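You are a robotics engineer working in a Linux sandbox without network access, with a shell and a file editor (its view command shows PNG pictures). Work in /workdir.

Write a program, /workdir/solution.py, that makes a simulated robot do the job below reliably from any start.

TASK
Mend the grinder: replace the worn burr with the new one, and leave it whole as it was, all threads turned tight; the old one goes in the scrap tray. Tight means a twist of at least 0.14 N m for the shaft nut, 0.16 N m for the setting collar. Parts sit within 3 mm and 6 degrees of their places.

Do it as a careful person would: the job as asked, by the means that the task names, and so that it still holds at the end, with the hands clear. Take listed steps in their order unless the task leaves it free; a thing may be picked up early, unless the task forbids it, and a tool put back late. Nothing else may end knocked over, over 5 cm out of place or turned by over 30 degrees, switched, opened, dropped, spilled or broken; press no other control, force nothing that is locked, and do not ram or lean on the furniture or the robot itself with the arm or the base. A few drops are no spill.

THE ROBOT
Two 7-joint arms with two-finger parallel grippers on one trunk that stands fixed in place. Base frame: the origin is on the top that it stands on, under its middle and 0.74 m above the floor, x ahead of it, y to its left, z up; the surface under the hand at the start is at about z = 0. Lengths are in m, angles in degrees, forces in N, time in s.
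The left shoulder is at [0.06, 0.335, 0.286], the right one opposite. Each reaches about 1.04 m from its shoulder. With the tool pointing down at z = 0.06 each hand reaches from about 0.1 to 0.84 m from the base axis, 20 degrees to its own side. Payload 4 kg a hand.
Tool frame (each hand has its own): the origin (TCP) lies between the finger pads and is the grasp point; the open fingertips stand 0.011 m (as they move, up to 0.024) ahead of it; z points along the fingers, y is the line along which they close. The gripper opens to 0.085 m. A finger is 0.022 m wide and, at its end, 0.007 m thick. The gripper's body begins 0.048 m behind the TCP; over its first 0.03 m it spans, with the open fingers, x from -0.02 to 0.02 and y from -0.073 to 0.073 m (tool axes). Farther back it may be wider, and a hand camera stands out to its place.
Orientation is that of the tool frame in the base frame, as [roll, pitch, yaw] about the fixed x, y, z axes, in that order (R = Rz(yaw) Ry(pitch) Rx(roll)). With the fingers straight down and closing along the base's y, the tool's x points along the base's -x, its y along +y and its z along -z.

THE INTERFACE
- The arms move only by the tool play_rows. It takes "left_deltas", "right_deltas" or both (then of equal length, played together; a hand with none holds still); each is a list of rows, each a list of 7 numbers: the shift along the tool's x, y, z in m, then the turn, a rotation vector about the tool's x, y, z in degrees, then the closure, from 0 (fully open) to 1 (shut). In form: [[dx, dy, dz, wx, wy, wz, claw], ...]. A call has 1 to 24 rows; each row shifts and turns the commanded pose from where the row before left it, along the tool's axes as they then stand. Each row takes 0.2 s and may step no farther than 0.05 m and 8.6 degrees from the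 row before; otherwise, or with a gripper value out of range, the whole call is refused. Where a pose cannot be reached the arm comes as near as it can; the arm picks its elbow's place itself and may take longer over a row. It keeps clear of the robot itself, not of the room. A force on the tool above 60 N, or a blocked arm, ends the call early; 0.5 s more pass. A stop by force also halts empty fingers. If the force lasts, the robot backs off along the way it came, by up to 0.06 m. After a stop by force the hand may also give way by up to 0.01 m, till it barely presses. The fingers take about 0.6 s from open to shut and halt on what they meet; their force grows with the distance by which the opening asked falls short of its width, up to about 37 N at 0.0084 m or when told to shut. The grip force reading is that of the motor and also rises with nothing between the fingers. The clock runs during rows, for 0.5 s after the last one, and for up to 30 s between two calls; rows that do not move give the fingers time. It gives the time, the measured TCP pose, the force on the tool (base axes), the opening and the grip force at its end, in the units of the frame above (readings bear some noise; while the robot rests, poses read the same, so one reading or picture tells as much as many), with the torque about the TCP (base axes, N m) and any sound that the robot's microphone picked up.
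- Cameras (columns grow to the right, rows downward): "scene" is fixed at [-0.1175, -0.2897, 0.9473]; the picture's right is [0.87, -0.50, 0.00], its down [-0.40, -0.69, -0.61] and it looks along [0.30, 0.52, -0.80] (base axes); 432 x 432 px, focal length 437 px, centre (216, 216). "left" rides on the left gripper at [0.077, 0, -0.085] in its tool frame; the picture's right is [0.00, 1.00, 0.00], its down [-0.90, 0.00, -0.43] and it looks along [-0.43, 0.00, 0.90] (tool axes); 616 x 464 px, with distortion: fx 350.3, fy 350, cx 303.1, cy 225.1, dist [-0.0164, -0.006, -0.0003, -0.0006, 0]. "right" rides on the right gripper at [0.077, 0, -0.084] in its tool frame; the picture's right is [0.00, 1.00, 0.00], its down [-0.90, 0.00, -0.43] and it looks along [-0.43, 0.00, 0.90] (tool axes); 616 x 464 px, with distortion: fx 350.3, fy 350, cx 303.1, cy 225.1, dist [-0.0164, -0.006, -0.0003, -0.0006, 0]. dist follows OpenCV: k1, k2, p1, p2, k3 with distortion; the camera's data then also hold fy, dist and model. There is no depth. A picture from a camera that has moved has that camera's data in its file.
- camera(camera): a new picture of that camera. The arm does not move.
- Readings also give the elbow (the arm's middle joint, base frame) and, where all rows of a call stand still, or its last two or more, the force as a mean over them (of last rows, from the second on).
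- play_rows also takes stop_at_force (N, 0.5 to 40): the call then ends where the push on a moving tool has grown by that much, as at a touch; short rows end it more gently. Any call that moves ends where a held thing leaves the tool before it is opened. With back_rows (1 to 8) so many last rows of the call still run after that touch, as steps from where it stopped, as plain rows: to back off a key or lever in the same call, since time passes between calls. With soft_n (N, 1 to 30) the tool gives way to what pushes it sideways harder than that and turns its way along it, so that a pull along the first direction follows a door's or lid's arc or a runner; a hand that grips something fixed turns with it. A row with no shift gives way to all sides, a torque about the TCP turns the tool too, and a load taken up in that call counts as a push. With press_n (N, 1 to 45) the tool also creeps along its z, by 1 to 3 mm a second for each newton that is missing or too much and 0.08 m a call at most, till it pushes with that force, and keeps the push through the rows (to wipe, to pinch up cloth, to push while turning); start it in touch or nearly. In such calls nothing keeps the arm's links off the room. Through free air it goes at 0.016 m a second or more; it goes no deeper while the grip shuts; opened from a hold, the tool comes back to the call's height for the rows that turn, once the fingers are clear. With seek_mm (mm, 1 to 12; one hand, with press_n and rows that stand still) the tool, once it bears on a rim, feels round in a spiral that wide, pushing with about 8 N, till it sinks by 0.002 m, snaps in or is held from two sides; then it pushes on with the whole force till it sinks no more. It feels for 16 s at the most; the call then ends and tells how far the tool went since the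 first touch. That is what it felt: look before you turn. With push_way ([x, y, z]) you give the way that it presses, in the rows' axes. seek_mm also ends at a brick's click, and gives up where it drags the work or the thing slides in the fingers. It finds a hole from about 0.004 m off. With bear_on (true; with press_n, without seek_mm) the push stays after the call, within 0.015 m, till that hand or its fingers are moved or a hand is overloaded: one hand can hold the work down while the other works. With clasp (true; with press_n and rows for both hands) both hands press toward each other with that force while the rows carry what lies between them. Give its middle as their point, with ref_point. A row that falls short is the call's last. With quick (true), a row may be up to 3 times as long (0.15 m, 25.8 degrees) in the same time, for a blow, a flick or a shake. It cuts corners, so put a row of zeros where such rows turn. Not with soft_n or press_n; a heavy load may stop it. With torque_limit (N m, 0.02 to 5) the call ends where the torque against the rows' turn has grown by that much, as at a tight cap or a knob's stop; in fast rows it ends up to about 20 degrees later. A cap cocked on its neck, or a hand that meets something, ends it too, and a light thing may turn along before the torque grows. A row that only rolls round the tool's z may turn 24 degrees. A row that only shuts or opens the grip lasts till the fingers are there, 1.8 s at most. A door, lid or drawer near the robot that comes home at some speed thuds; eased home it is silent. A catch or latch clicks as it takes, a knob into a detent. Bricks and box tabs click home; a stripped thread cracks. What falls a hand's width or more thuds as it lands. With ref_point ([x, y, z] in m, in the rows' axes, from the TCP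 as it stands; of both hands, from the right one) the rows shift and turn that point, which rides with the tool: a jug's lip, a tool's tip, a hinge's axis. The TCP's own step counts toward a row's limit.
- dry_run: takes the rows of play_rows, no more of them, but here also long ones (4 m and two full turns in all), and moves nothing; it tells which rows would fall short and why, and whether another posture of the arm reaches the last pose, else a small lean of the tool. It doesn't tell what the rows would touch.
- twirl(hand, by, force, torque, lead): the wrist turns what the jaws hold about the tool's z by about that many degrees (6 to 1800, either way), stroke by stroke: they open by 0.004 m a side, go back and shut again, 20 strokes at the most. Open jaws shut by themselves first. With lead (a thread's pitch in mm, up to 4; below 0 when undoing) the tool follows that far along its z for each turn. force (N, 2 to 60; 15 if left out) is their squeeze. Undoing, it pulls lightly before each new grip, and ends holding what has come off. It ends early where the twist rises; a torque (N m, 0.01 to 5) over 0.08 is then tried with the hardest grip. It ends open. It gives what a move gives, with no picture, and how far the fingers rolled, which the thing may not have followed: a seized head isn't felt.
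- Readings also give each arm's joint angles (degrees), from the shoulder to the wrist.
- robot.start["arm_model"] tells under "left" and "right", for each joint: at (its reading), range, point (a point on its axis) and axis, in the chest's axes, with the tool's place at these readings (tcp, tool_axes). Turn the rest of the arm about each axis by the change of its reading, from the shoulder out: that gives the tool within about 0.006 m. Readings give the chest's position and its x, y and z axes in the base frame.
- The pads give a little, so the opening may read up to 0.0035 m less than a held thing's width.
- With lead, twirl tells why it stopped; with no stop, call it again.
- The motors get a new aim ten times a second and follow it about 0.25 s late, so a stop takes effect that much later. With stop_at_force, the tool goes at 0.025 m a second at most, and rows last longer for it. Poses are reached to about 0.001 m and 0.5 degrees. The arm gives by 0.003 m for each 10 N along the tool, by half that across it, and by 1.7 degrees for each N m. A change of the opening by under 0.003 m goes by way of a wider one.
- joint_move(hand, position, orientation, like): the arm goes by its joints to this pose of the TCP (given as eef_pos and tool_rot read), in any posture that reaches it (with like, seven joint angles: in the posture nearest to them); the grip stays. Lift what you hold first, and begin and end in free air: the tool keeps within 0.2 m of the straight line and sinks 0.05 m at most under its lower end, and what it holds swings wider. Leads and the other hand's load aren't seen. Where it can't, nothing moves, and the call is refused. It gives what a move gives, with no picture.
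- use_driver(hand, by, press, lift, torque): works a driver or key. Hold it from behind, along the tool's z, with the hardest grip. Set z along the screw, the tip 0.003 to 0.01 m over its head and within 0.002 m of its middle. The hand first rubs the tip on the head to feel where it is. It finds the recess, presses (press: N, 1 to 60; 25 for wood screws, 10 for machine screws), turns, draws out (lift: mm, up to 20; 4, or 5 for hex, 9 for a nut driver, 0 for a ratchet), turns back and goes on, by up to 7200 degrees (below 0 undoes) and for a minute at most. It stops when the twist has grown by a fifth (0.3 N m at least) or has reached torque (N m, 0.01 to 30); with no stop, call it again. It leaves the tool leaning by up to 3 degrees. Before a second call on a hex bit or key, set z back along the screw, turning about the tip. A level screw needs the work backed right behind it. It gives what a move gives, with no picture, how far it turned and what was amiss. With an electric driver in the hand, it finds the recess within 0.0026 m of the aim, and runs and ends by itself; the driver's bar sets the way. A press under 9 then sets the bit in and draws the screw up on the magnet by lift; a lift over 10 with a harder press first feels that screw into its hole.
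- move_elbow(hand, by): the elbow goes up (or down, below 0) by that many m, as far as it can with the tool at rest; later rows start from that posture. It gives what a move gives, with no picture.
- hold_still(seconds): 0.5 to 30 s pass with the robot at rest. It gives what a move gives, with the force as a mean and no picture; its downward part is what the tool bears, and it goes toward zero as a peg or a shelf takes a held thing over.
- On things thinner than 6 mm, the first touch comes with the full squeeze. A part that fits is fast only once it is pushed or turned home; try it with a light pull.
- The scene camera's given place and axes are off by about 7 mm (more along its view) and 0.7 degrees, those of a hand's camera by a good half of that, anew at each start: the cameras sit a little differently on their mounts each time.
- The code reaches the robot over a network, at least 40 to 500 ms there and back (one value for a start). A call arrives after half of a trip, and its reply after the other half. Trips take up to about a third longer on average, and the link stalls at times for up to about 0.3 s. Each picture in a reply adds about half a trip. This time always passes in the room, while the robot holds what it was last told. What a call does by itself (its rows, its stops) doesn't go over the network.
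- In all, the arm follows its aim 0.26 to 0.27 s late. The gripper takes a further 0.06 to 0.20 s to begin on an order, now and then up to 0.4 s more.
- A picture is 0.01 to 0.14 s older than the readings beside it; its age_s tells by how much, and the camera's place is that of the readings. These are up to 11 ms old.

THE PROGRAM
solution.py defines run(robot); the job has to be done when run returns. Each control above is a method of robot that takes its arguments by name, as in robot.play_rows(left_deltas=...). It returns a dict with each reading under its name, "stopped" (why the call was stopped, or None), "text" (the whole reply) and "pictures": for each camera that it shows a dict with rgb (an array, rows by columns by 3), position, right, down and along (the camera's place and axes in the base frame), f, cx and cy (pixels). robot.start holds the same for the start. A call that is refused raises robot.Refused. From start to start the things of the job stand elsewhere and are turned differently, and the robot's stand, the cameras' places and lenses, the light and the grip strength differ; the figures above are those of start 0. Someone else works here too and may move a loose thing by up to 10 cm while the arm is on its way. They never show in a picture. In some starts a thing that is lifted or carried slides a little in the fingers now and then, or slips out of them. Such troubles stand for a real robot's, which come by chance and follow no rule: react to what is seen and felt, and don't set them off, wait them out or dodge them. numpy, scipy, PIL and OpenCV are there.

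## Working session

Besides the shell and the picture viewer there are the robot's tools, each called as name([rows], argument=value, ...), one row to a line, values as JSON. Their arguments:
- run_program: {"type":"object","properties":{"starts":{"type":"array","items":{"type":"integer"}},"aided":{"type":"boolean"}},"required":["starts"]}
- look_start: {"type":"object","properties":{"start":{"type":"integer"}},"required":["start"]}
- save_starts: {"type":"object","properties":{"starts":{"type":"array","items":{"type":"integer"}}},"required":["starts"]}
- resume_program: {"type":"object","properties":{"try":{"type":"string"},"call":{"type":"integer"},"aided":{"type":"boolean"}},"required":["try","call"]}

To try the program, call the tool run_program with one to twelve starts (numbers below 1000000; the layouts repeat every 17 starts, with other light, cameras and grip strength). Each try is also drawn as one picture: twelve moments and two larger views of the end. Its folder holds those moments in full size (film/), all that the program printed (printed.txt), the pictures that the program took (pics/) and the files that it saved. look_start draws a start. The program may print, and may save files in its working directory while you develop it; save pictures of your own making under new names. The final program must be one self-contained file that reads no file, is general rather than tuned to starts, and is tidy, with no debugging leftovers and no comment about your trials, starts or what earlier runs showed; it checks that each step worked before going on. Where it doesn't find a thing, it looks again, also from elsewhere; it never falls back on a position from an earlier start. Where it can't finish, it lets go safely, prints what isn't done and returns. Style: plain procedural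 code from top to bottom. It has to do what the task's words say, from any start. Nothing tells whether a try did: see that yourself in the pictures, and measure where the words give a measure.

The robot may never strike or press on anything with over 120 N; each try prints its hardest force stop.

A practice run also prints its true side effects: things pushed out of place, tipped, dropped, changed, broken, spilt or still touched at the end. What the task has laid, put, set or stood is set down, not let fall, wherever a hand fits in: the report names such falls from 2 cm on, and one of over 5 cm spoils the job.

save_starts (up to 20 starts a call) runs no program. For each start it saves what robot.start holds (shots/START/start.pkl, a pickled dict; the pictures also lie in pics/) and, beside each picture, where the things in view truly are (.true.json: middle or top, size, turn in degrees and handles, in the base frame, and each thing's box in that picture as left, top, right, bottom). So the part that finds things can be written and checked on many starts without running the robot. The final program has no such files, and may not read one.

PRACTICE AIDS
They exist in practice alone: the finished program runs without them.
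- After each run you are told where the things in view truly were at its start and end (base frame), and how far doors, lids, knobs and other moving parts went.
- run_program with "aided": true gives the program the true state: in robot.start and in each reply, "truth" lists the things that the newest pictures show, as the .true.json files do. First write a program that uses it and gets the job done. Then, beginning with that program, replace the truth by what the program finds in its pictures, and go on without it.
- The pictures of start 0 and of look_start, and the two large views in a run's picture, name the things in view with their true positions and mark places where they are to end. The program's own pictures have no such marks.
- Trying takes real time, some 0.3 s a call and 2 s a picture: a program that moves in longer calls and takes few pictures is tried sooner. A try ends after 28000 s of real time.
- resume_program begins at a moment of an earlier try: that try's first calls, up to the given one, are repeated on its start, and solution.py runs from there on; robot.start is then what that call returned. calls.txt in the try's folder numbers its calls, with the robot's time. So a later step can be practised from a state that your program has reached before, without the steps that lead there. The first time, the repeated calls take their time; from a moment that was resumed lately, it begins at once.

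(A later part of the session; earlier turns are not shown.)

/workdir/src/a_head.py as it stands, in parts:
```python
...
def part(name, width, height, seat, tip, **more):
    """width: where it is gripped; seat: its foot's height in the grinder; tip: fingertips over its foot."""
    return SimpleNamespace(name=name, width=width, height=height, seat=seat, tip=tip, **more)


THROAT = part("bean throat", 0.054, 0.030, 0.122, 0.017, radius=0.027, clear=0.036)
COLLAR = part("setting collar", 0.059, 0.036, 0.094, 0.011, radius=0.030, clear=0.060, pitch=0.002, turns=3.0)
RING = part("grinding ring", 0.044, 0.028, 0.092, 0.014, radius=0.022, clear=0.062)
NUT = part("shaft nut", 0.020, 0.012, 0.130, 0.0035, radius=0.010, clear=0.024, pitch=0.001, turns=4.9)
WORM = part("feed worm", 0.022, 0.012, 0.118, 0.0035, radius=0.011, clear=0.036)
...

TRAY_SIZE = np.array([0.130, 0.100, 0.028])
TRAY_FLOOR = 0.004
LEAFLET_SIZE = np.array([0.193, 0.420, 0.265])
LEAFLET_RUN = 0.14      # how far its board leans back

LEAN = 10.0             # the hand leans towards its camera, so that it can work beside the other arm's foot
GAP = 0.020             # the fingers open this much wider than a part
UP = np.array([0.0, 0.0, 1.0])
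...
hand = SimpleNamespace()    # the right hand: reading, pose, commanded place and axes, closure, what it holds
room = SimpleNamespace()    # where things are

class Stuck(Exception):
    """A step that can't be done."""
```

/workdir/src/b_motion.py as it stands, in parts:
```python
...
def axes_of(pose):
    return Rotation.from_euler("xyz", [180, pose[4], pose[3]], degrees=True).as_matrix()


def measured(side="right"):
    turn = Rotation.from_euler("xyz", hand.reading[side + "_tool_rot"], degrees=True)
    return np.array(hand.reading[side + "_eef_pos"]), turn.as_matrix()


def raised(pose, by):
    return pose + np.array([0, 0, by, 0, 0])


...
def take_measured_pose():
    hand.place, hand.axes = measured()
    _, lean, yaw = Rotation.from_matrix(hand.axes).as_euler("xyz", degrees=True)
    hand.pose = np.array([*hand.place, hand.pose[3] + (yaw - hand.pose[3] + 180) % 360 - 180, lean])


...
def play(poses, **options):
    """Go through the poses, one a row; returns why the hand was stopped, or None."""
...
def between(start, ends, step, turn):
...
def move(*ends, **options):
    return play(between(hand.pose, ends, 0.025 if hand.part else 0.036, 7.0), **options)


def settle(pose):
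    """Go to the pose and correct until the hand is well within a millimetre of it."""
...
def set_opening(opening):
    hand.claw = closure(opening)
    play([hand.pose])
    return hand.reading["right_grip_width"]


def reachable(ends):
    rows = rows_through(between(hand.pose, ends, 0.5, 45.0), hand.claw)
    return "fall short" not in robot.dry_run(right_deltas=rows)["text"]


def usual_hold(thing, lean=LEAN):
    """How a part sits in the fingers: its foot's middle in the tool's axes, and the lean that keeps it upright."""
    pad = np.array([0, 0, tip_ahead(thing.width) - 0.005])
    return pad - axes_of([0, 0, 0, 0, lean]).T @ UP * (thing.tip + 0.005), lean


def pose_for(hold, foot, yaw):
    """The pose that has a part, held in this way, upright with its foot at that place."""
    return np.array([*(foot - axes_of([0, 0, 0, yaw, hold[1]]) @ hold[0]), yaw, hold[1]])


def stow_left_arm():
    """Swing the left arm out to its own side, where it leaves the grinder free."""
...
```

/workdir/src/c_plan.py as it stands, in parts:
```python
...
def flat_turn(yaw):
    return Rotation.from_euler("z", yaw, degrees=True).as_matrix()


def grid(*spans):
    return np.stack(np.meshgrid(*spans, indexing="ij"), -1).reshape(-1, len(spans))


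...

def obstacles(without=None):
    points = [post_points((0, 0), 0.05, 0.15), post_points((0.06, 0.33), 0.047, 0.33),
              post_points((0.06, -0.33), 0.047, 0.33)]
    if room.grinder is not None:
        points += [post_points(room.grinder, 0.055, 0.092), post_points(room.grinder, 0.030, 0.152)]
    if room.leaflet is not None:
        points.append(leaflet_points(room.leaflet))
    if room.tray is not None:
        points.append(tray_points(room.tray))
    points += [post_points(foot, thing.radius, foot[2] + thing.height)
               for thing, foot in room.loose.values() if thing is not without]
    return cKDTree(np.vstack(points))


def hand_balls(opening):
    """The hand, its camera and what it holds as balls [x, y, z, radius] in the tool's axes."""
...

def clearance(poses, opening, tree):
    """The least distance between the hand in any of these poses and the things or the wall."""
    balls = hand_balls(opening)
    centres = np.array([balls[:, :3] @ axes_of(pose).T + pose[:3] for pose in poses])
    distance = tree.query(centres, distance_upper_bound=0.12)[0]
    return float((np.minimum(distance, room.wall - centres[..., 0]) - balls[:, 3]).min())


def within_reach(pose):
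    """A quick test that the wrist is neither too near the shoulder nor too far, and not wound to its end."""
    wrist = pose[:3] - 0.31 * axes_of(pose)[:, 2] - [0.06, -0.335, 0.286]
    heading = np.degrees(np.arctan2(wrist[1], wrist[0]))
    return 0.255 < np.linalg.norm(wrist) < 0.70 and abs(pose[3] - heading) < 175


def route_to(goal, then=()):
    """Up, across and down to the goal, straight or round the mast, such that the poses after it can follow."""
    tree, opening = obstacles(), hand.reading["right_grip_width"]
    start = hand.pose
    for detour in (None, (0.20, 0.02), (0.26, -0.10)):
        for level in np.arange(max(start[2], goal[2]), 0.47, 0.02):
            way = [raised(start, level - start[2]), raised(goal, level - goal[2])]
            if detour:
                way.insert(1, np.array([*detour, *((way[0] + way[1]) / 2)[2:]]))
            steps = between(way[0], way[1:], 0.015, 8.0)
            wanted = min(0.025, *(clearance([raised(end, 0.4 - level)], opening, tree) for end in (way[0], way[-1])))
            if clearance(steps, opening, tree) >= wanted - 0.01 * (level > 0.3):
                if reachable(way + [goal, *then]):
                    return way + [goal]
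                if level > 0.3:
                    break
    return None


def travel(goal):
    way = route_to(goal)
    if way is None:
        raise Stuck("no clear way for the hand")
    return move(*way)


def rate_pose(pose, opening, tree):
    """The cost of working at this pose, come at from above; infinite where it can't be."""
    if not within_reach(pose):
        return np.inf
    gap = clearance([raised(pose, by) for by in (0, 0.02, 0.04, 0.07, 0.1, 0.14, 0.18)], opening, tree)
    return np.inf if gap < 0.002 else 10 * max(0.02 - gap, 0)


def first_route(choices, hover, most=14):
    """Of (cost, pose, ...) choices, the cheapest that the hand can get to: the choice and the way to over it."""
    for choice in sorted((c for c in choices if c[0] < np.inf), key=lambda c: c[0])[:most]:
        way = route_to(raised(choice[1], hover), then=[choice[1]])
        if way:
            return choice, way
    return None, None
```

View /workdir/pics/m.png

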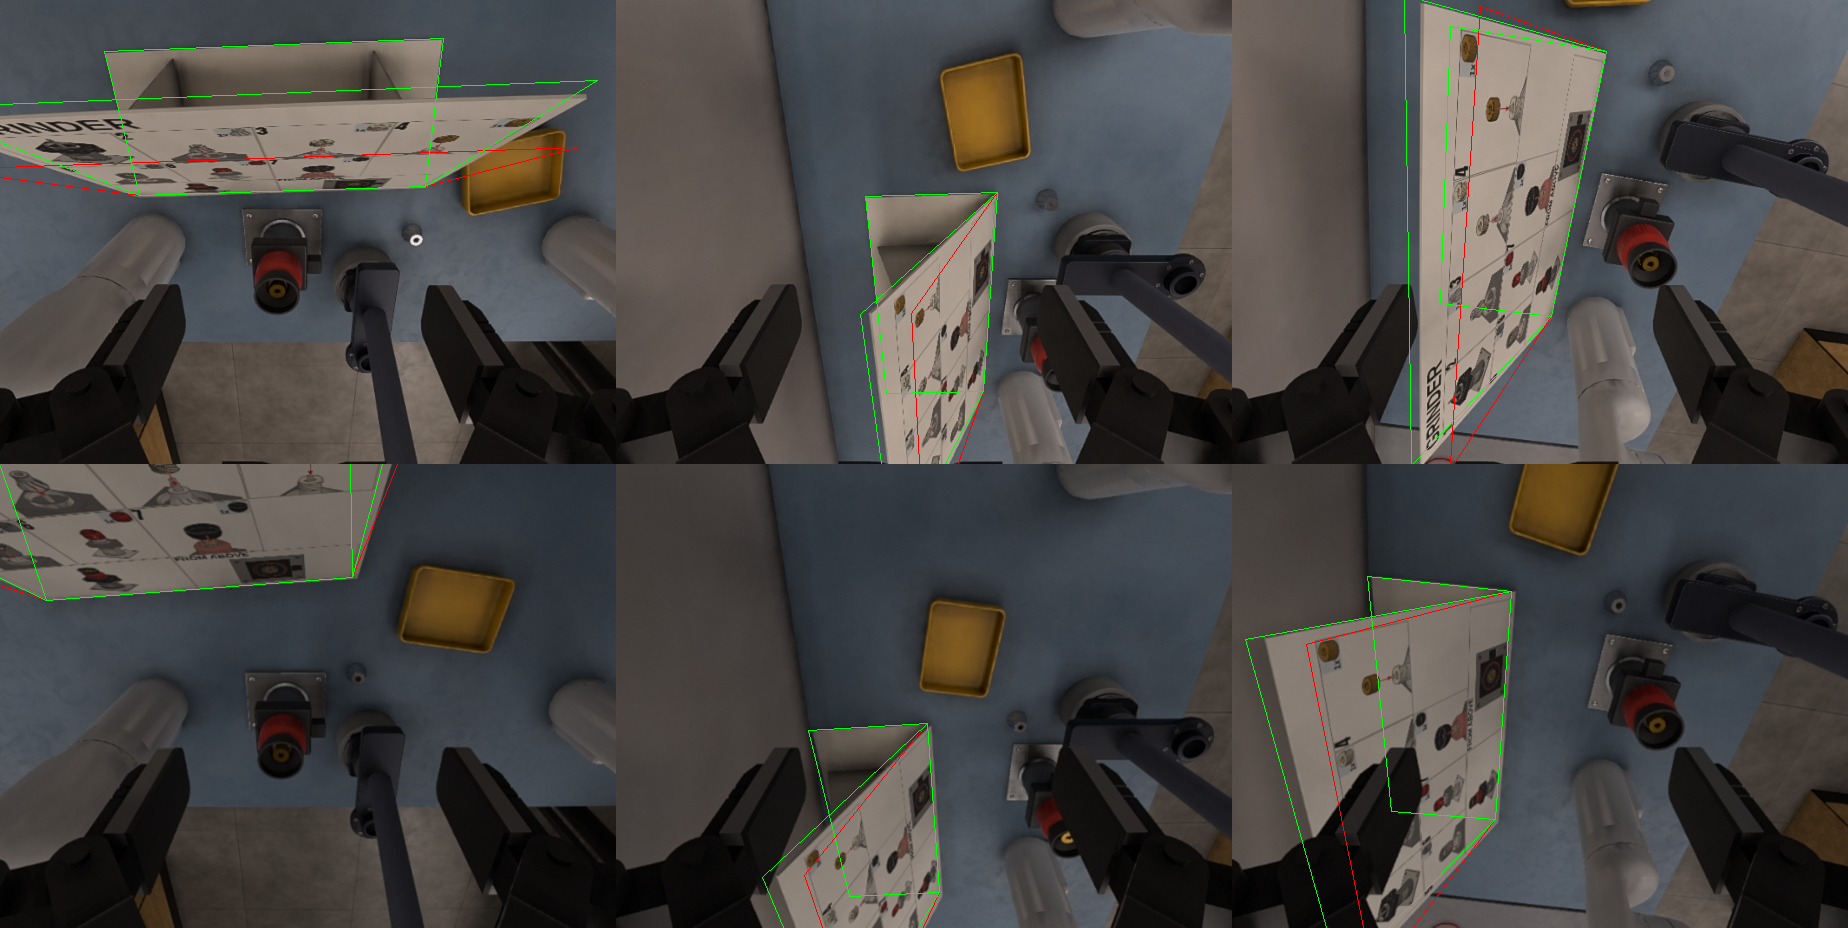

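```bash
cd /workdir && sed -i 's/^LEAFLET_RUN = 0.14 /LEAFLET_RUN = 0.15 /' src/a_head.py && python3 - <<'E'
s=open('src/a_head.py').read()
s=s.replace('''class Stuck(Exception):
    """A step that can't be done."""
''','''class Stuck(Exception):
    """A step that can't be done."""


class Lost(Exception):
    """The part has left the fingers."""
''')
s=s.replace("pitch=0.002, turns=3.0)","pitch=0.002, turns=3.0,\n              twist=0.26)").replace("pitch=0.001, turns=4.9)","pitch=0.001, turns=4.9,\n           twist=0.22)")
s=s.replace("UP = np","HOVER = 0.045           # the hand looks at a part from this far over its grip\nUP = np")
open('src/a_head.py','w').write(s)
s=open('src/c_plan.py').read()
a=s.index('def route_to'); b=s.index('def rate_pose')
s=s[:a]+'''def route_to(goal, then=()):
    """Up, across and down to the goal, as low as is clear, such that the poses after it can follow."""
    tree, opening, start = obstacles(), hand.reading["right_grip_width"], hand.pose
    tests = 0
    for level in np.arange(max(start[2], goal[2]), 0.47, 0.02):
        first, last = raised(start, level - start[2]), raised(goal, level - goal[2])
        ways = [[first, last]] + [[first, np.array([*corner, level, *(first[3:] + last[3:]) / 2]), last]
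                                  for corner in grid([0.12, 0.17, 0.22, 0.27], [0.06, -0.02, -0.10])]
        ways.sort(key=lambda way: np.linalg.norm(np.diff(way, axis=0)[:, :2], axis=1).sum())
        wanted = 0.015 if np.linalg.norm((last - first)[:2]) > 0.02 else 0.002
        for way in ways:
            steps = between(first, way[1:], 0.015, 8.0)
            if all(map(within_reach, steps)) and clearance(steps, opening, tree) >= wanted:
                if reachable(way + [goal, *then]):
                    return way + [goal]
                tests += 1
                if tests == 5:
                    return None
    return None


def travel(goal):
    way = route_to(goal)
    if way is None:
        raise Stuck("no clear way for the hand")
    go(*way)


'''+s[b:]
s=s.replace("def obstacles(without=None):","def obstacles(without=None):\n    \"\"\"Points on all that stands about, but for the given part, or the grinder.\"\"\"").replace("    if room.grinder is not None:","    if room.grinder is not None and without != \"grinder\":").replace("for thing, foot in room.loose.values() if thing is not without]","for name, (thing, foot) in room.loose.items() if name != without]")
open('src/c_plan.py','w').write(s)
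E
cat > src/e_job.py <<'E'


# ---------------------------------------------------------------- gripping and carrying

def holds(thing):
    return abs(hand.reading["right_grip_width"] - thing.width) < 0.003


def check_hold():
    if hand.part and not holds(hand.part):
        hand.part = None
        raise Lost()


def go(*ends):
    """Move through free air."""
    stopped = move(*ends)
    check_hold()
    if stopped:
        raise Stuck(f"the hand was stopped on its way ({stopped})")


def feel_down(pose, force):
    """Go down to the pose or till a touch; returns how far over the pose the hand ends."""
    move(pose, stop_at_force=force)
    return measured()[0][2] - pose[2]


def grip(thing):
    set_opening(0)
    return holds(thing)


def note_hold(thing, foot):
    """The fingers have the part, which stands with its foot there, and have drawn it to their middle."""
    place, axes = measured()
    hand.part, hand.hold = thing, (axes.T @ (foot - place) * [1, 0, 1], hand.pose[4])


def release(opening):
    hand.part = None
    set_opening(opening)


def fetch(thing):
    """Pick a part up from the table, looking for it just before."""
    for _ in range(8):
        if thing.name not in room.loose:
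            search(thing)
        foot, opening = room.loose[thing.name][1], thing.width + GAP
        set_opening(opening)
        tree, choices = obstacles(thing.name), []
        for yaw, lean in grid(np.arange(-180, 181, 15), [LEAN, 20]):
            pose = pose_for(usual_hold(thing, lean), foot, yaw)
            cost = abs(yaw - room.middle) / 1500 + (lean - LEAN) / 100
            choices.append((rate_pose(pose, opening, tree) + cost, pose))
        choice, way = first_route(choices, HOVER)
        if way is None:
            raise Stuck(f"the hand can't get at the {thing.name}")
        go(*way)
        seen = find_part(thing, foot)
        if seen is None:
            del room.loose[thing.name]
            continue
        room.loose[thing.name] = thing, seen
        if np.linalg.norm(seen - foot) > 0.008:
            continue
        pose = choice[1] + [*(seen - foot), 0, 0]
        go(raised(pose, HOVER / 2 + thing.height - thing.tip))
        if feel_down(pose, 4) < 0.003 and not settle(pose) and grip(thing):
            note_hold(thing, seen)
            del room.loose[thing.name]
            go(raised(pose, HOVER))
            return
        release(opening)
        go(raised(pose, HOVER))
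    raise Stuck(f"the {thing.name} could not be picked up")


def set_down(foot, yaw):
    """Lower the held part till it stands there, let go, and look where it is."""
    thing = hand.part
    pose = pose_for(hand.hold, foot, yaw)
    go(raised(pose, 0.015))
    feel_down(raised(pose, -0.008), 3)
    check_hold()
    release(thing.width + GAP)
    go(raised(pose, HOVER))
    seen = find_part(thing, foot)
    if seen is None:
        raise Lost()
    room.loose[thing.name] = thing, seen


def park(thing):
    """Stand the held part on a free spot of the mat."""
    tree, choices = obstacles(), []
    for spot in free_spots():
        foot = np.array([*spot, 0])
        if tree.query(foot + 0.01 * UP)[0] > thing.radius + 0.045:
            for yaw in room.middle + np.array([0, -30, 30, -60]):
                pose = pose_for(hand.hold, foot, yaw)
                cost = np.linalg.norm(spot - room.grinder) / 2 + abs(yaw - room.middle) / 500
                choices.append((rate_pose(pose, thing.width + 2 * GAP, tree) + cost, pose, foot))
    choice, way = first_route(choices, HOVER)
    if way is None:
        raise Stuck(f"no room to stand the {thing.name}")
    go(*way)
    see_hold()
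    set_down(choice[2], choice[1][3])


def scrap(thing):
    """Stand the held part in the scrap tray, looking for the tray just before."""
    for _ in range(5):
        tree, choices = obstacles(), []
        for shift in grid([0, -0.02, 0.02], [0, -0.01, 0.01], [TRAY_FLOOR]):
            foot = flat_turn(room.tray[2]) @ shift + [*room.tray[:2], 0]
            for yaw in np.arange(-150, 91, 15):
                pose = pose_for(hand.hold, foot, yaw)
                cost = 3 * np.linalg.norm(shift[:2]) + abs(yaw - room.middle) / 1500
                choices.append((rate_pose(pose, thing.width + GAP, tree) + cost, pose, foot))
        choice, way = first_route(choices, HOVER)
        if way is None:
            raise Stuck("the hand can't get into the scrap tray")
        go(*way)
        before = room.tray
        find_tray_again()
        if np.linalg.norm(room.tray[:2] - before[:2]) < 0.01:
            see_hold()
            return set_down(choice[2], choice[1][3])
    raise Stuck("the scrap tray does not stay in its place")


# ---------------------------------------------------------------- working at the grinder

def work_pose(thing, yaw, rise=0.0, hold=None):
    return pose_for(hold or usual_hold(thing), np.array([*room.grinder, thing.seat + rise]), yaw)


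def choose_strokes():
    """Find the yaws between which the hand can turn round the grinder's shaft."""
    tree, good = obstacles("grinder"), []
    for yaw in np.arange(-135, 31, 15):
        poses = [work_pose(thing, yaw) for thing in (NUT, COLLAR)]
        if rate_pose(poses[1], 0.085, tree) < 0.1 and reachable([raised(poses[0], 0.2), *poses]):
            good.append(yaw)
    spans = np.split(np.array(good), np.flatnonzero(np.diff(good) > 15) + 1)
    span = max(spans, key=len)
    if len(span) < 3:
        raise Stuck("the hand can't turn at the grinder")
    room.middle = (span[0] + span[-1]) / 2
    half = min((span[-1] - span[0]) / 2 - 3, 54)
    room.low, room.high = room.middle - half, room.middle + half


def reach_round(thing, yaw, rise=0.0):
    """Bring the open fingers round a part in the grinder."""
    set_opening(thing.width + (GAP if thing.width > 0.03 else GAP / 2))
    pose = work_pose(thing, yaw, rise)
    travel(raised(pose, 0.165 - thing.seat - thing.tip))
    if feel_down(pose, 6) > 0.003 or settle(pose):
        raise Stuck(f"the fingers don't get round the {thing.name}")


def lift_out(thing, rise=0.0):
    """Lift a gripped part that lies loose in the grinder."""
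    note_hold(thing, np.array([*room.grinder, thing.seat + rise]))
    clear = raised(hand.pose, thing.clear)
    for _ in range(3):
        if not move(clear, stop_at_force=8):
            break
        check_hold()
    else:
        raise Stuck(f"the {thing.name} does not come off")
    check_hold()
    see_hold()


def stroke(thing, end, rise, step=8.0, **options):
    """Turn round the shaft to that yaw, ending at that rise."""
    start = hand.pose[3]
    first = hand.pose[2] - work_pose(thing, start)[2]
    shares = np.linspace(0, 1, int(abs(end - start) / step) + 2)[1:]
    return play([work_pose(thing, start + (end - start) * k, first + (rise - first) * k) for k in shares], **options)


def note_axis():
    """Fingers shut on the fixed collar lie evenly about the shaft: each such grip tells where that is."""
    place, axes = measured()
    room.felt.append([*axes[:2, 1], axes[:, 1] @ (place - COLLAR.seat * UP - (COLLAR.tip + 0.005) * UP)])
    felt = np.array(room.felt)
    if len(felt) > 1:
        room.grinder = np.linalg.lstsq(felt[:, :2], felt[:, 2], rcond=None)[0]


def unscrew(thing):
    """Turn a part off its thread, stroke by stroke; the fingers end shut on it."""
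    reach_round(thing, room.low)
    turned = rise = 0.0
    while turned < 2 * 360 * thing.turns:
        if not grip(thing):
            raise Stuck(f"the fingers don't find the {thing.name}")
        if thing is COLLAR and len(room.felt) < 8:
            note_axis()
        turned += room.high - room.low
        rise = thing.pitch * min(turned / 360, thing.turns)
        if stroke(thing, room.high, rise):
            raise Stuck(f"the {thing.name} does not turn")
        if thing is COLLAR and len(room.felt) < 8:
            note_axis()
        if turned > 360 * (thing.turns - 0.2):
            before = measured()[0][2]
            if not move(raised(hand.pose, 0.006), stop_at_force=4) and measured()[0][2] > before + 0.004:
                return rise + measured()[0][2] - before
            move(work_pose(thing, room.high, rise))
        set_opening(thing.width + GAP / 2)
        stroke(thing, room.low, rise)
    raise Stuck(f"the {thing.name} does not come off its thread")


def take_off(thing):
    rise = 0.0
    if hasattr(thing, "pitch"):
        rise = unscrew(thing)
    else:
        reach_round(thing, room.middle)
        if not grip(thing):
            raise Stuck(f"the fingers don't find the {thing.name}")
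    lift_out(thing, rise)


def fit(thing):
    """Lower the held part onto its seat or its thread's first turn, feeling for it where it catches."""
    rise = thing.pitch * thing.turns if hasattr(thing, "pitch") else 0.0
    travel(work_pose(thing, room.middle, rise + thing.clear, hand.hold))
    for _ in range(3):
        see_hold()
        pose = work_pose(thing, room.middle, rise, hand.hold)
        settle(raised(pose, thing.entry))
        check_hold()
        for _ in range(3):
            over = feel_down(raised(hand.pose, pose[2] - 0.004 - hand.pose[2]), 4) - 0.004
            check_hold()
            if over < 0.002:
                release(thing.width + (GAP if thing.width > 0.03 else GAP / 2))
                return
            play([hand.pose] * 4, press_n=6, seek_mm=4, push_way=(-hand.axes[2]).tolist())
        go(raised(pose, thing.clear))
    raise Stuck(f"the {thing.name} does not go into its place")


def screw_on(thing):
    """Turn a part down its thread, stroke by stroke, till two strokes running meet the wanted twist."""
    turned, firm = 0.0, 0
    while firm < 2:
        rise = thing.pitch * max(thing.turns - turned / 360, 0)
        stroke(thing, room.high, rise)
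        if turned > 360 * (thing.turns + 2) or not grip(thing):
            raise Stuck(f"the {thing.name} does not get tight")
        near = turned + room.high - room.low > 360 * (thing.turns - 0.5)
        limit = float(np.clip(thing.twist - hand.reading["right_torque"][2], 0.12, 0.35))
        sink = thing.pitch * (room.high - room.low) / 360 + (0.001 if turned < 360 else 0)
        stopped = stroke(thing, room.low, max(rise - sink, 0), 3.0 if near else 6.0, torque_limit=limit)
        turned += room.high - hand.pose[3]
        firm = firm + 1 if stopped else 0
        set_opening(thing.width + GAP / 2)
    if turned < 360 * (thing.turns - 1):
        raise Stuck(f"the {thing.name} jams on its thread")


def deliver(thing, put):
    """Put a part where it belongs; one that gets lost on the way is looked for and picked up again."""
    for _ in range(5):
        try:
            if hand.part is not thing:
                fetch(thing)
            return put(thing)
        except Lost:
            room.loose.pop(thing.name, None)
            print(f"the {thing.name} got lost; looking for it")
    raise Stuck(f"the {thing.name} keeps getting lost")


def take_apart(thing):
    try:
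        take_off(thing)
    except Lost:
        print(f"the {thing.name} got lost; looking for it")
    deliver(thing, scrap if thing is WORN_BURR else park)


def put_together(thing):
    deliver(thing, fit)
    if hasattr(thing, "pitch"):
        screw_on(thing)
    go(raised(hand.pose, 0.19 - thing.seat - thing.tip))
    check_seated(thing)


def let_go_safely():
    """Stand what the hand holds on the mat, or else open it where it is, and draw back."""
    try:
        if hand.part:
            park(hand.part)
    except (Stuck, Lost):
        if hand.part:
            feel_down(raised(hand.pose, 0.005 - hand.pose[2]), 3)
    release(min(hand.reading["right_grip_width"] + GAP / 2, 0.085))
    move(raised(hand.pose, max(0.25 - hand.pose[2], 0)))


def run(the_robot):
    global robot
    robot = the_robot
    hand.reading, hand.part, hand.claw, hand.pose = robot.start, None, 0.0, np.array([0, 0, 0, 180.0, 0])
    take_measured_pose()
    room.grinder, room.leaflet, room.tray, room.wall, room.loose, room.felt = None, None, None, np.inf, {}, []
    steps = [(take_apart, thing) for thing in (THROAT, COLLAR, RING, NUT, WORM, WORN_BURR)]
    steps += [(put_together, thing) for thing in (NEW_BURR, WORM, NUT, RING, COLLAR, THROAT)]
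    try:
        stow_left_arm()
        survey()
        choose_strokes()
        calibrate()
        while steps:
            steps[0][0](steps[0][1])
            steps.pop(0)
        go(raised(hand.pose, 0.08))
        print("the grinder is mended")
    except (Stuck, robot.Refused) as why:
        let_go_safely()
        print(f"stopped: {why}")
        print("not done: " + ", ".join(("take off the " if step is take_apart else "put on the ") + thing.name
                                       for step, thing in steps))
E
python3 - <<'E'
s=open('/workdir/src/a_head.py').read()
a=s.index('THROAT = '); b=s.index('TRAY_SIZE')
s=s[:a]+'''THROAT = part("bean throat", 0.054, 0.030, 0.122, 0.017, radius=0.027, clear=0.036, entry=0.024)
COLLAR = part("setting collar", 0.059, 0.036, 0.094, 0.011, radius=0.030, clear=0.056, entry=0.024,
              pitch=0.002, turns=3.0, twist=0.26)
RING = part("grinding ring", 0.044, 0.028, 0.092, 0.014, radius=0.022, clear=0.066, entry=0.030)
NUT = part("shaft nut", 0.020, 0.012, 0.130, 0.0035, radius=0.010, clear=0.024, entry=0.010,
           pitch=0.001, turns=4.9, twist=0.22)
WORM = part("feed worm", 0.022, 0.012, 0.118, 0.0035, radius=0.011, clear=0.040, entry=0.027)
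WORN_BURR = part("worn burr", 0.018, 0.026, 0.092, 0.0192, radius=0.016, clear=0.066, entry=0.053)
NEW_BURR = part("new burr", 0.018, 0.026, 0.092, 0.0192, radius=0.016, clear=0.066, entry=0.053)

'''+s[b:]
open('/workdir/src/a_head.py','w').write(s)
E
cat > dev/stub.py <<'E'


# ---- truth stubs
TRUE = {}
def snap(tag):
    r = robot.camera(camera="right")
    for t in r["truth"]: TRUE[t["name"]] = t
    SHOTS.append(dict(tag=tag, pic=r["pictures"]["right"], reading={k: v for k, v in hand.reading.items() if k not in ("truth", "pictures")}, truth=r["truth"], part=hand.part and hand.part.name, hold=getattr(hand, "hold", None), pose=hand.pose.copy()))
    return {t["name"]: t for t in r["truth"]}

def foot_of(t, thing):
    return np.array([*t["centre"][:2], t["centre"][2] - thing.height / 2])

SURVEY = ([0.27, -0.2, 0.40, 90, 0], [0.26, -0.18, 0.40, 0, 0], [0.24, 0.10, 0.40, 0, 0], [0.22, 0.02, 0.40, -80, 0], [0.26, -0.18, 0.40, -90, 0])
def survey():
    go(np.array([min(hand.pose[0], 0.33), hand.pose[1], 0.40, 180, 0]))
    for v in SURVEY:
        go(np.array(v, float)); snap("survey")
    room.grinder = np.array(TRUE["setting collar"]["centre"][:2]) + [0.0006, -0.0005]
    L = TRUE["grinder leaflet"]; yaw = L["yaw"] + 90
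    room.leaflet = np.array([*(np.array(L["centre"]) - flat_turn(yaw) @ [0.0965, 0, 0])[:2], yaw])
    room.tray = np.array([*TRUE["scrap"]["top"][:2], TRUE["scrap"]["yaw"]])
    room.wall = room.grinder[0] + 0.38
    room.loose[NEW_BURR.name] = NEW_BURR, foot_of(TRUE["new burr"], NEW_BURR)

def calibrate():
    for yaw, up in ((room.high, 0.14), (room.high, 0.05), (room.low, 0.05)):
        travel(work_pose(THROAT, yaw, up)); snap("calibrate")

def free_spots():
    g = grid(np.arange(0.1, room.wall - 0.06, 0.025), np.arange(room.grinder[1] - 0.55, 0.3, 0.025))
    return g

def find_part(thing, foot):
    t = snap("find " + thing.name).get(thing.name)
    if t is None or np.linalg.norm(foot_of(t, thing) - foot) > 0.05: return None
    print("   found", thing.name, t["centre"], t["yaw"], t["tilt"], "off", (foot_of(t, thing) - foot).round(4))
    return foot_of(t, thing)

def see_hold():
    t = snap("hold " + hand.part.name).get(hand.part.name)
    place, axes = measured()
    if t is None: print("   held part not in truth"); return
    up = axes @ axes_of([0, 0, 0, 0, hand.hold[1]]).T @ UP
    off = axes.T @ (np.array(t["centre"]) - up * hand.part.height / 2 - place)
    print("   hold", hand.part.name, "change mm", ((off - hand.hold[0]) * 1000).round(1), "tilt", t["tilt"], "yaw", t["yaw"], "w", hand.reading["right_grip_width"])
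    if np.linalg.norm(off - hand.hold[0]) > 0.0015: hand.hold = off * [1, 0, 1], hand.hold[1]

def find_tray_again():
    t = snap("tray").get("scrap")
    room.tray = np.array([*t["top"][:2], t["yaw"]])

def search(thing):
    print("SEARCH", thing.name)
    set_opening(0.085)
    go(raised(hand.pose, 0.4 - hand.pose[2]))
    found = None
    for v in SURVEY[1:]:
        go(np.array(v, float)); t = snap("search " + thing.name).get(thing.name)
        print("   ", t); found = t or found
    if found is None or found["tilt"] > 5 or foot_of(found, thing)[2] > 0.01: raise Stuck("lost " + str(found))
    room.loose[thing.name] = thing, foot_of(found, thing)

def check_seated(thing):
    print("   seated", snap("seated " + thing.name).get(thing.name))
E
cat > dev/wrap.py <<'E'


# ---- logging
import pickle, time, sys, traceback
SHOTS = []
LOG = open("log.txt", "w")
_print = print
def print(*a):
    _print(*a); _print(*a, file=LOG, flush=True)
class Proxy:
    def __init__(s, r): s.r, s.start, s.Refused, s.n = r, r.start, r.Refused, 0
    def __getattr__(s, name):
        def call(**kw):
            r = getattr(s.r, name)(**kw); s.n += 1
            stack = [f.name for f in traceback.extract_stack()[:-1] if f.filename == __file__ or "solution" in f.filename][2:]
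            opt = {k: (len(v) if k.endswith("deltas") else v) for k, v in kw.items() if k != "push_way"}
            if "right_eef_pos" in r and name != "dry_run":
                tr = [(t["name"][-6:], t.get("centre"), t["yaw"], t.get("tilt")) for t in r.get("truth", []) if t["name"] == getattr(s, "watch", "")]
                _print(s.n, "/".join(stack[-4:]), *opt.values(), "t", r["t"], r["right_eef_pos"], r["right_tool_rot"], "F", r["right_contact_force"], "T", r["right_torque"][2], "w", r["right_grip_width"], (r["stopped"] or "")[:110], r.get("sound", ""), tr or "", file=LOG, flush=True)
            else:
                _print(s.n, "/".join(stack[-4:]), name, r["text"][:150].replace("\n", " ") if name == "dry_run" else "", file=LOG, flush=True)
            return r
        return call
def _watch(fn):
    def f(thing):
        robot.watch = thing.name; print("==", fn.__name__, thing.name, "call", robot.n, "t", hand.reading["t"]); return fn(thing)
    return f
take_apart, put_together = _watch(take_apart), _watch(put_together)
_run = run
def run(r):
    try: _run(Proxy(r))
    finally:
        print("end t", hand.reading["t"], "calls", robot.n, "strokes", getattr(room, "low", None), getattr(room, "high", None), "axis", room.grinder)
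        pickle.dump(SHOTS, open("shots.pkl", "wb"))
E
cat src/a_head.py src/b_motion.py src/c_plan.py src/e_job.py dev/stub.py dev/wrap.py > solution.py && python3 -c "import ast;ast.parse(open('solution.py').read())"
```

```text
(no output)
```

run_program(starts=[0], aided=true)

```text
start 0: the program ran to its end; ended at 25 s after 24 calls; force stops 0; side effects: none; picture: runs/025_start0/film.png
truly, at the start (base frame, m): new burr middle [0.043, 0.11, 0.013], turned -110.0 degrees; bean throat middle [0.164, 0.23, 0.137], turned -90.0 degrees; shaft nut middle [0.164, 0.23, 0.136], turned -90.0 degrees; setting collar middle [0.164, 0.23, 0.112], turned -90.0 degrees; scrap top [0.197, -0.072, 0.004], turned -87.0 degrees; grinder leaflet middle [0.358, 0.356, 0.133], turned -80.0 degrees; scrap tray middle [0.197, -0.072, 0.014], turned -87.0 degrees
truly, at the end (base frame, m): new burr middle [0.043, 0.11, 0.013], turned -110.0 degrees; bean throat middle [0.164, 0.23, 0.137], turned -90.0 degrees; shaft nut middle [0.164, 0.23, 0.136], turned -90.0 degrees; setting collar middle [0.164, 0.23, 0.112], turned -90.0 degrees; scrap top [0.197, -0.072, 0.004], turned -87.0 degrees; scrap tray middle [0.197, -0.072, 0.014], turned -87.0 degrees
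stopped: no clear way for the hand
not done: take off the bean throat, take off the setting collar, take off the grinding ring, take off the shaft nut, take off the feed worm, take off the worn burr, put on the new burr, put on the feed worm, put on the shaft nut, put on the grinding ring, put on the setting collar, put on the bean throat
end t 25.0 calls 24 strokes -84.0 24.0 axis [0.1646 0.2295]
```

```bash
cd /workdir; cat runs/025_start0/log.txt | cut -c1-260
```

```text
1 stow_left_arm 13 t 4.0 [0.3756, 0.0186, 0.3899] [-180.0, 0.0, 180.0] F [0.0, 0.7, 0.2] T -0.01 w 0.0852   
2 stow_left_arm left [0.09823043192105951, 0.7502720201365363, 0.4099871934645033] [179.9930551767055, 0.005037030695641051, 179.99648752420654] [-85.0, 15.0, 0.0, 70.0, 0.0, 95.0, -95.0] t 7.5 [0.3756, 0.0186, 0.3899] [-180.0, 0.0, 180.0] F [-0.7, -0.1, 0.4] 
3 survey/go/move/play 2 t 8.5 [0.3295, 0.0191, 0.3994] [-180.0, 0.2, 180.0] F [-0.4, 0.6, 0.1] T 0.02 w 0.0852   
4 survey/go/move/play 13 t 11.7 [0.2698, -0.2, 0.4006] [179.9, -0.2, 89.9] F [0.4, 0.0, -0.2] T 0.0 w 0.0852   
5 survey/snap camera 
6 survey/go/move/play 13 t 15.1 [0.2598, -0.1803, 0.4006] [-180.0, 0.1, 0.2] F [-1.0, 0.9, 0.4] T -0.03 w 0.0852   
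7 survey/snap camera 
8 survey/go/move/play 8 t 17.5 [0.2397, 0.1, 0.3993] [179.8, 0.1, 0.1] F [0.7, 0.6, 0.4] T -0.04 w 0.0852   
9 survey/snap camera 
10 survey/go/move/play 12 t 20.6 [0.2195, 0.0199, 0.3997] [179.9, -0.1, -80.3] F [-0.2, -0.2, 0.0] T 0.0 w 0.0852   
11 survey/snap camera 
12 survey/go/move/play 6 t 22.7 [0.259, -0.1803, 0.4008] [-179.8, 0.4, -89.9] F [-0.3, -0.3, -0.3] T -0.02 w 0.0852   
13 survey/snap camera 
14 choose_strokes/reachable dry_run every row is in reach
15 choose_strokes/reachable dry_run every row is in reach
16 choose_strokes/reachable dry_run every row is in reach
17 choose_strokes/reachable dry_run every row is in reach
18 choose_strokes/reachable dry_run every row is in reach
19 choose_strokes/reachable dry_run every row is in reach
20 choose_strokes/reachable dry_run every row is in reach
21 choose_strokes/reachable dry_run every row is in reach
22 choose_strokes/reachable dry_run every row is in reach
23 let_go_safely/release/set_opening/play 1 t 24.2 [0.2599, -0.1803, 0.4007] [179.9, -0.2, -89.8] F [-0.4, 1.1, -0.5] T 0.02 w 0.0852   
24 let_go_safely/move/play 1 t 25.0 [0.2603, -0.1794, 0.3996] [179.9, -0.2, -89.8] F [0.4, -0.2, -0.6] T -0.02 w 0.0852   
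stopped: no clear way for the hand
not done: take off the bean throat, take off the setting collar, take off the grinding ring, take off the shaft nut, take off the feed worm, take off the worn burr, put on the new burr, put on the feed worm, put on the shaft nut, put on the grinding ring, put 
end t 25.0 calls 24 strokes -84.0 24.0 axis [0.1646 0.2295]
```

```bash
cd /workdir && python3 - <<'E'
import pickle
s=pickle.load(open('shots/0/start.pkl','rb'))
print(s['arm_model']['right'])
for v in pickle.load(open('runs/024_start7/views.pkl','rb')): print(v[1]['right_eef_pos'],v[1]['right_tool_rot'],v[1]['right_joint angles'],v[1]["right joints allow a turn about the tool's z of"])
E
python3 - <<'E'
s=open('/workdir/src/c_plan.py').read()
a=s.index('def route_to'); b=s.index('def travel')
s=s[:a]+'''def route_to(goal, then=()):
    """Up, across and down to the goal, as low as is clear, such that the poses after it can follow."""
    tree, opening, start = obstacles(), hand.reading["right_grip_width"], hand.pose
    if np.linalg.norm((goal - start)[:2]) < 0.005 and abs(goal[3] - start[3]) < 5:
        return [goal]
    tests = 0
    for wanted in (0.015, 0.003):
        for level in np.arange(min(start[2], goal[2]), 0.47, 0.02):
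            first, last = raised(start, max(level - start[2], 0)), raised(goal, max(level - goal[2], 0))
            ways = [[first, last]] + [[first, np.array([*corner, *(first[2:] + last[2:]) / 2]), last]
                                      for corner in grid([0.12, 0.17, 0.22, 0.27], [0.06, -0.02, -0.10])]
            for way in sorted(ways, key=lambda way: np.linalg.norm(np.diff(way, axis=0)[:, :2], axis=1).sum()):
                steps = np.array([first, *between(first, way[1:], 0.015, 8.0)])
                if within_reach(steps) and clearance(steps, opening, tree) >= wanted:
                    if reachable(way + [goal, *then]):
                        return way + [goal]
                    tests += 1
                    if tests == 6:
                        return None
    return None


'''+s[b:]
a=s.index('def clearance'); b=s.index('def route_to')
s=s[:a]+'''def clearance(poses, opening, tree):
    """The least distance between the hand in any of these poses and the things or the wall."""
    balls = hand_balls(opening)
    centres = balls[:, :3] @ axes_of(poses).transpose(0, 2, 1) + poses[:, None, :3]
    distance = tree.query(centres, distance_upper_bound=0.08)[0]
    return float((np.minimum(distance, room.wall - centres[..., 0]) - balls[:, 3]).min())


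def within_reach(poses):
    """A quick test that the wrist is neither too near the shoulder nor too far, and not wound to its end."""
    wrists = poses[:, :3] - 0.31 * axes_of(poses)[:, :, 2] - [0.06, -0.335, 0.286]
    spans, headings = np.linalg.norm(wrists, axis=1), np.degrees(np.arctan2(wrists[:, 1], wrists[:, 0]))
    return spans.min() > 0.25 and spans.max() < 0.715 and np.abs(poses[:, 3] - headings).max() < 200


'''+s[b:]
s=s.replace('''    if not within_reach(pose):
        return np.inf
    gap = clearance([raised(pose, by) for by in (0, 0.02, 0.04, 0.07, 0.1, 0.14, 0.18)], opening, tree)
''','''    poses = np.array([raised(pose, by) for by in (0, 0.02, 0.04, 0.07, 0.1, 0.14)])
    if not within_reach(poses[:3]):
        return np.inf
    gap = clearance(poses, opening, tree)
''')
open('/workdir/src/c_plan.py','w').write(s)
s=open('/workdir/src/b_motion.py').read()
s=s.replace('''    return Rotation.from_euler("xyz", [180, pose[4], pose[3]], degrees=True).as_matrix()''','''    return Rotation.from_euler("yz", np.asarray(pose)[..., [4, 3]], degrees=True).as_matrix() * [1, -1, -1]''')
open('/workdir/src/b_motion.py','w').write(s)
s=open('/workdir/src/e_job.py').read()
s=s.replace("reachable([raised(poses[0], 0.2), *poses])","reachable([raised(poses[0], 0.08), *poses])").replace("        choose_strokes()\n","")
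open('/workdir/src/e_job.py','w').write(s)
s=open('/workdir/dev/stub.py').read()
s=s.replace('''    for yaw, up in ((room.high, 0.14), (room.high, 0.05), (room.low, 0.05)):''','''    travel(work_pose(THROAT, -75, 0.14)); snap("calibrate")
    choose_strokes()
    for yaw, up in ((room.high, 0.06), (room.low, 0.045)):''')
open('/workdir/dev/stub.py','w').write(s)
import numpy as np
from scipy.spatial.transform import Rotation
print(np.abs(Rotation.from_euler("xyz",[180,10,-50],degrees=True).as_matrix()-Rotation.from_euler("yz",[10,-50],degrees=True).as_matrix()*[1,-1,-1]).max())
E
cat > mk_stub.sh <<'E'
cd /workdir; cat src/a_head.py src/b_motion.py src/c_plan.py src/e_job.py dev/stub.py dev/wrap.py > solution.py && python3 -c "import ast;ast.parse(open('solution.py').read())"; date
E
sh mk_stub.sh
```

```text
{'at': [50.8, 21.76, 5.2, 64.07, -1.92, 94.24, 133.9], 'range': [[-175.0, 175.0], [-126.0, 126.0], [-175.0, 175.0], [2.0, 145.0], [-175.0, 175.0], [-117.0, 117.0], [-175.0, 175.0]], 'point': [[0.06, -0.33, -0.1283], [0.0642, -0.3334, 0.0], [0.1184, -0.277, 0.1954], [0.1631, -0.2121, 0.3906], [0.3026, -0.0579, 0.4058], [0.3757, 0.0184, 0.4137], [0.3756, 0.0185, 0.2462]], 'axis': [[0.0, 0.0, 1.0], [-0.775, 0.632, 0.0], [-0.2343, -0.2873, -0.9288], [-0.7186, 0.6947, -0.0336], [-0.6913, -0.7187, -0.0741], [-0.7207, 0.6933, -0.0002], [-0.0003, 0.0, 1.0]], 'slides': [False, False, False, False, False, False, False], 'tcp': [0.3757, 0.0185, 0.1042], 'tool_axes': [[-1.0, -0.0001, -0.0003], [-0.0002, 1.0, 0.0], [0.0003, 0.0, -1.0]]}
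[0.2705, -0.2002, 0.4007] [179.9, 0.2, -180.0] [25.8, -9.2, -4.4, 97.5, -0.7, 91.5, 149.8] [360.0, -30.0]
[0.2495, 0.0808, 0.3981] [-179.9, 0.0, 180.0] [50.5, 21.1, -23.7, 65.5, 8.4, 95.1, 108.0] [300.0, -70.0]
[0.2403, 0.0792, 0.3995] [-179.8, 0.1, 90.1] [62.0, 18.9, -6.1, 66.7, 1.8, 94.6, 22.4] [210.0, -190.0]
[0.2402, 0.1001, 0.4] [179.9, 0.1, 0.0] [72.1, 21.4, 8.5, 62.8, -3.2, 96.1, -64.5] [120.0, -280.0]
[0.2596, -0.1809, 0.4005] [-179.8, 0.2, 0.1] [61.5, -10.2, 19.9, 97.9, 3.2, 91.7, -41.6] [140.0, -280.0]
[0.2603, -0.1797, 0.3995] [-179.7, 0.0, -90.0] [45.9, -9.2, 7.3, 97.7, 1.4, 91.1, -128.7] [50.0, -360.0]
[0.2205, 0.0204, 0.3992] [180.0, -0.1, -79.8] [62.4, 9.9, -3.6, 78.6, 0.6, 91.6, -145.7] [30.0, -330.0]
1.249000902703301e-16
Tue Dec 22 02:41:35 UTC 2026
```

run_program(starts=[0], aided=true)

```text
start 0: the program ran to its end; ended at 879 s after 479 calls; force stops 0; side effects: none; picture: runs/026_start0/film.png
truly, at the start (base frame, m): new burr middle [0.043, 0.11, 0.013], turned -110.0 degrees; bean throat middle [0.164, 0.23, 0.137], turned -90.0 degrees; shaft nut middle [0.164, 0.23, 0.136], turned -90.0 degrees; setting collar middle [0.164, 0.23, 0.112], turned -90.0 degrees; scrap top [0.197, -0.072, 0.004], turned -87.0 degrees; grinder leaflet middle [0.358, 0.356, 0.133], turned -80.0 degrees; scrap tray middle [0.197, -0.072, 0.014], turned -87.0 degrees
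truly, at the end (base frame, m): new burr middle [0.164, 0.23, 0.105], turned -163.0 degrees; feed worm middle [0.164, 0.23, 0.124], turned -84.0 degrees; grinding ring middle [0.164, 0.23, 0.106], turned -83.0 degrees; bean throat middle [0.164, 0.23, 0.137], turned -82.0 degrees; shaft nut middle [0.164, 0.23, 0.136], turned -47.0 degrees; setting collar middle [0.164, 0.23, 0.112], turned -134.0 degrees; worn burr middle [0.197, -0.072, 0.017], turned -97.0 degrees; scrap top [0.197, -0.072, 0.004], turned -87.0 degrees; grinder leaflet middle [0.358, 0.356, 0.133], turned -80.0 degrees; scrap tray middle [0.197, -0.072, 0.014], turned -87.0 degrees
 w 0.0215
   hold feed worm change mm [-0.3 -0.  -0.3] tilt 0 yaw -90.0 w 0.0215
   found feed worm [0.349, -0.02, 0.006] -90.0 0 off [-0.001  0.     0.   ]
== take_apart worn burr call 218 t 393.7
   hold worn burr change mm [ 0.3 -0.1 -0.2] tilt 0 yaw -90.0 w 0.0187
   hold worn burr change mm [ 0.4 -0.1  0.1] tilt 1 yaw -98.0 w 0.0187
   found worn burr [0.197, -0.072, 0.017] -97.0 0 off [0. 0. 0.]
== put_together new burr call 238 t 419.6
   found new burr [0.043, 0.11, 0.013] -110.0 0 off [0. 0. 0.]
   hold new burr change mm [-1.3  0.3  0.6] tilt 0 yaw -162.0 w 0.0192
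   seated {'name': 'new burr', 'centre': [0.164, 0.23, 0.105], 'size': [0.032, 0.032, 0.026], 'yaw': -163.0, 'tilt': 0, 'foot_top_z': [0.092, 0.118]}
== put_together feed worm call 258 t 442.3
   found feed worm [0.349, -0.02, 0.006] -90.0 0 off [0. 0. 0.]
   hold feed worm change mm [ 0.8  0.1 -0.2] tilt 0 yaw -82.0 w 0.0211
   seated {'name': 'feed worm', 'centre': [0.164, 0.23, 0.124], 'size': [0.022, 0.022, 0.012], 'yaw': -83.0, 'tilt': 0, 'foot_top_z': [0.118, 0.13]}
== put_together shaft nut call 278 t 465.9
   found shaft nut [0.124, 0.055, 0.006] -109.0 0 off [0. 0. 0.]
   hold shaft nut change mm [-0.2  0.5  0.3] tilt 1 yaw -103.0 w 0.0197
   seated {'name': 'shaft nut', 'centre': [0.164, 0.23, 0.136], 'size': [0.02, 0.019, 0.012], 'yaw': -47.0, 'tilt': 0, 'foot_top_z': [0.13, 0.142]}
== put_together grinding ring call 369 t 680.9
   found grinding ring [0.4, 0.08, 0.014] -91.0 0 off [0. 0. 0.]
   hold grinding ring change mm [ 0.1 -0.1 -0.4] tilt 0 yaw -83.0 w 0.044
   seated {'name': 'grinding ring', 'centre': [0.164, 0.23, 0.106], 'size': [0.044, 0.044, 0.028], 'yaw': -83.0, 'tilt': 0, 'foot_top_z': [0.092, 0.12]}
== put_together setting collar call 386 t 702.1
   found setting collar [0.301, 0.055, 0.018] -143.0 0 off [0. 0. 0.]
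   hold setting collar change mm [ 0.5 -0.1  0. ] tilt 0 yaw -136.0 w 0.0586
   seated {'name': 'setting collar', 'centre': [0.164, 0.23, 0.112], 'size': [0.059, 0.059, 0.036], 'yaw': -134.0, 'tilt': 0, 'foot_top_z': [0.094, 0.13]}
== put_together bean throat call 458 t 855.3
   found bean throat [0.2, 0.105, 0.015] -90.0 0 off [0. 0. 0.]
   hold bean throat change mm [-0.  -0.  -0.3] tilt 0 yaw -83.0 w 0.0539
   seated {'name': 'bean throat', 'centre': [0.164, 0.23, 0.137], 'size': [0.054, 0.054, 0.03], 'yaw': -82.0, 'tilt': 0, 'foot_top_z': [0.122, 0.152]}
the grinder is mended
end t 878.8 calls 479 strokes -91.5 16.5 axis [0.16411158 0.22996475]
```

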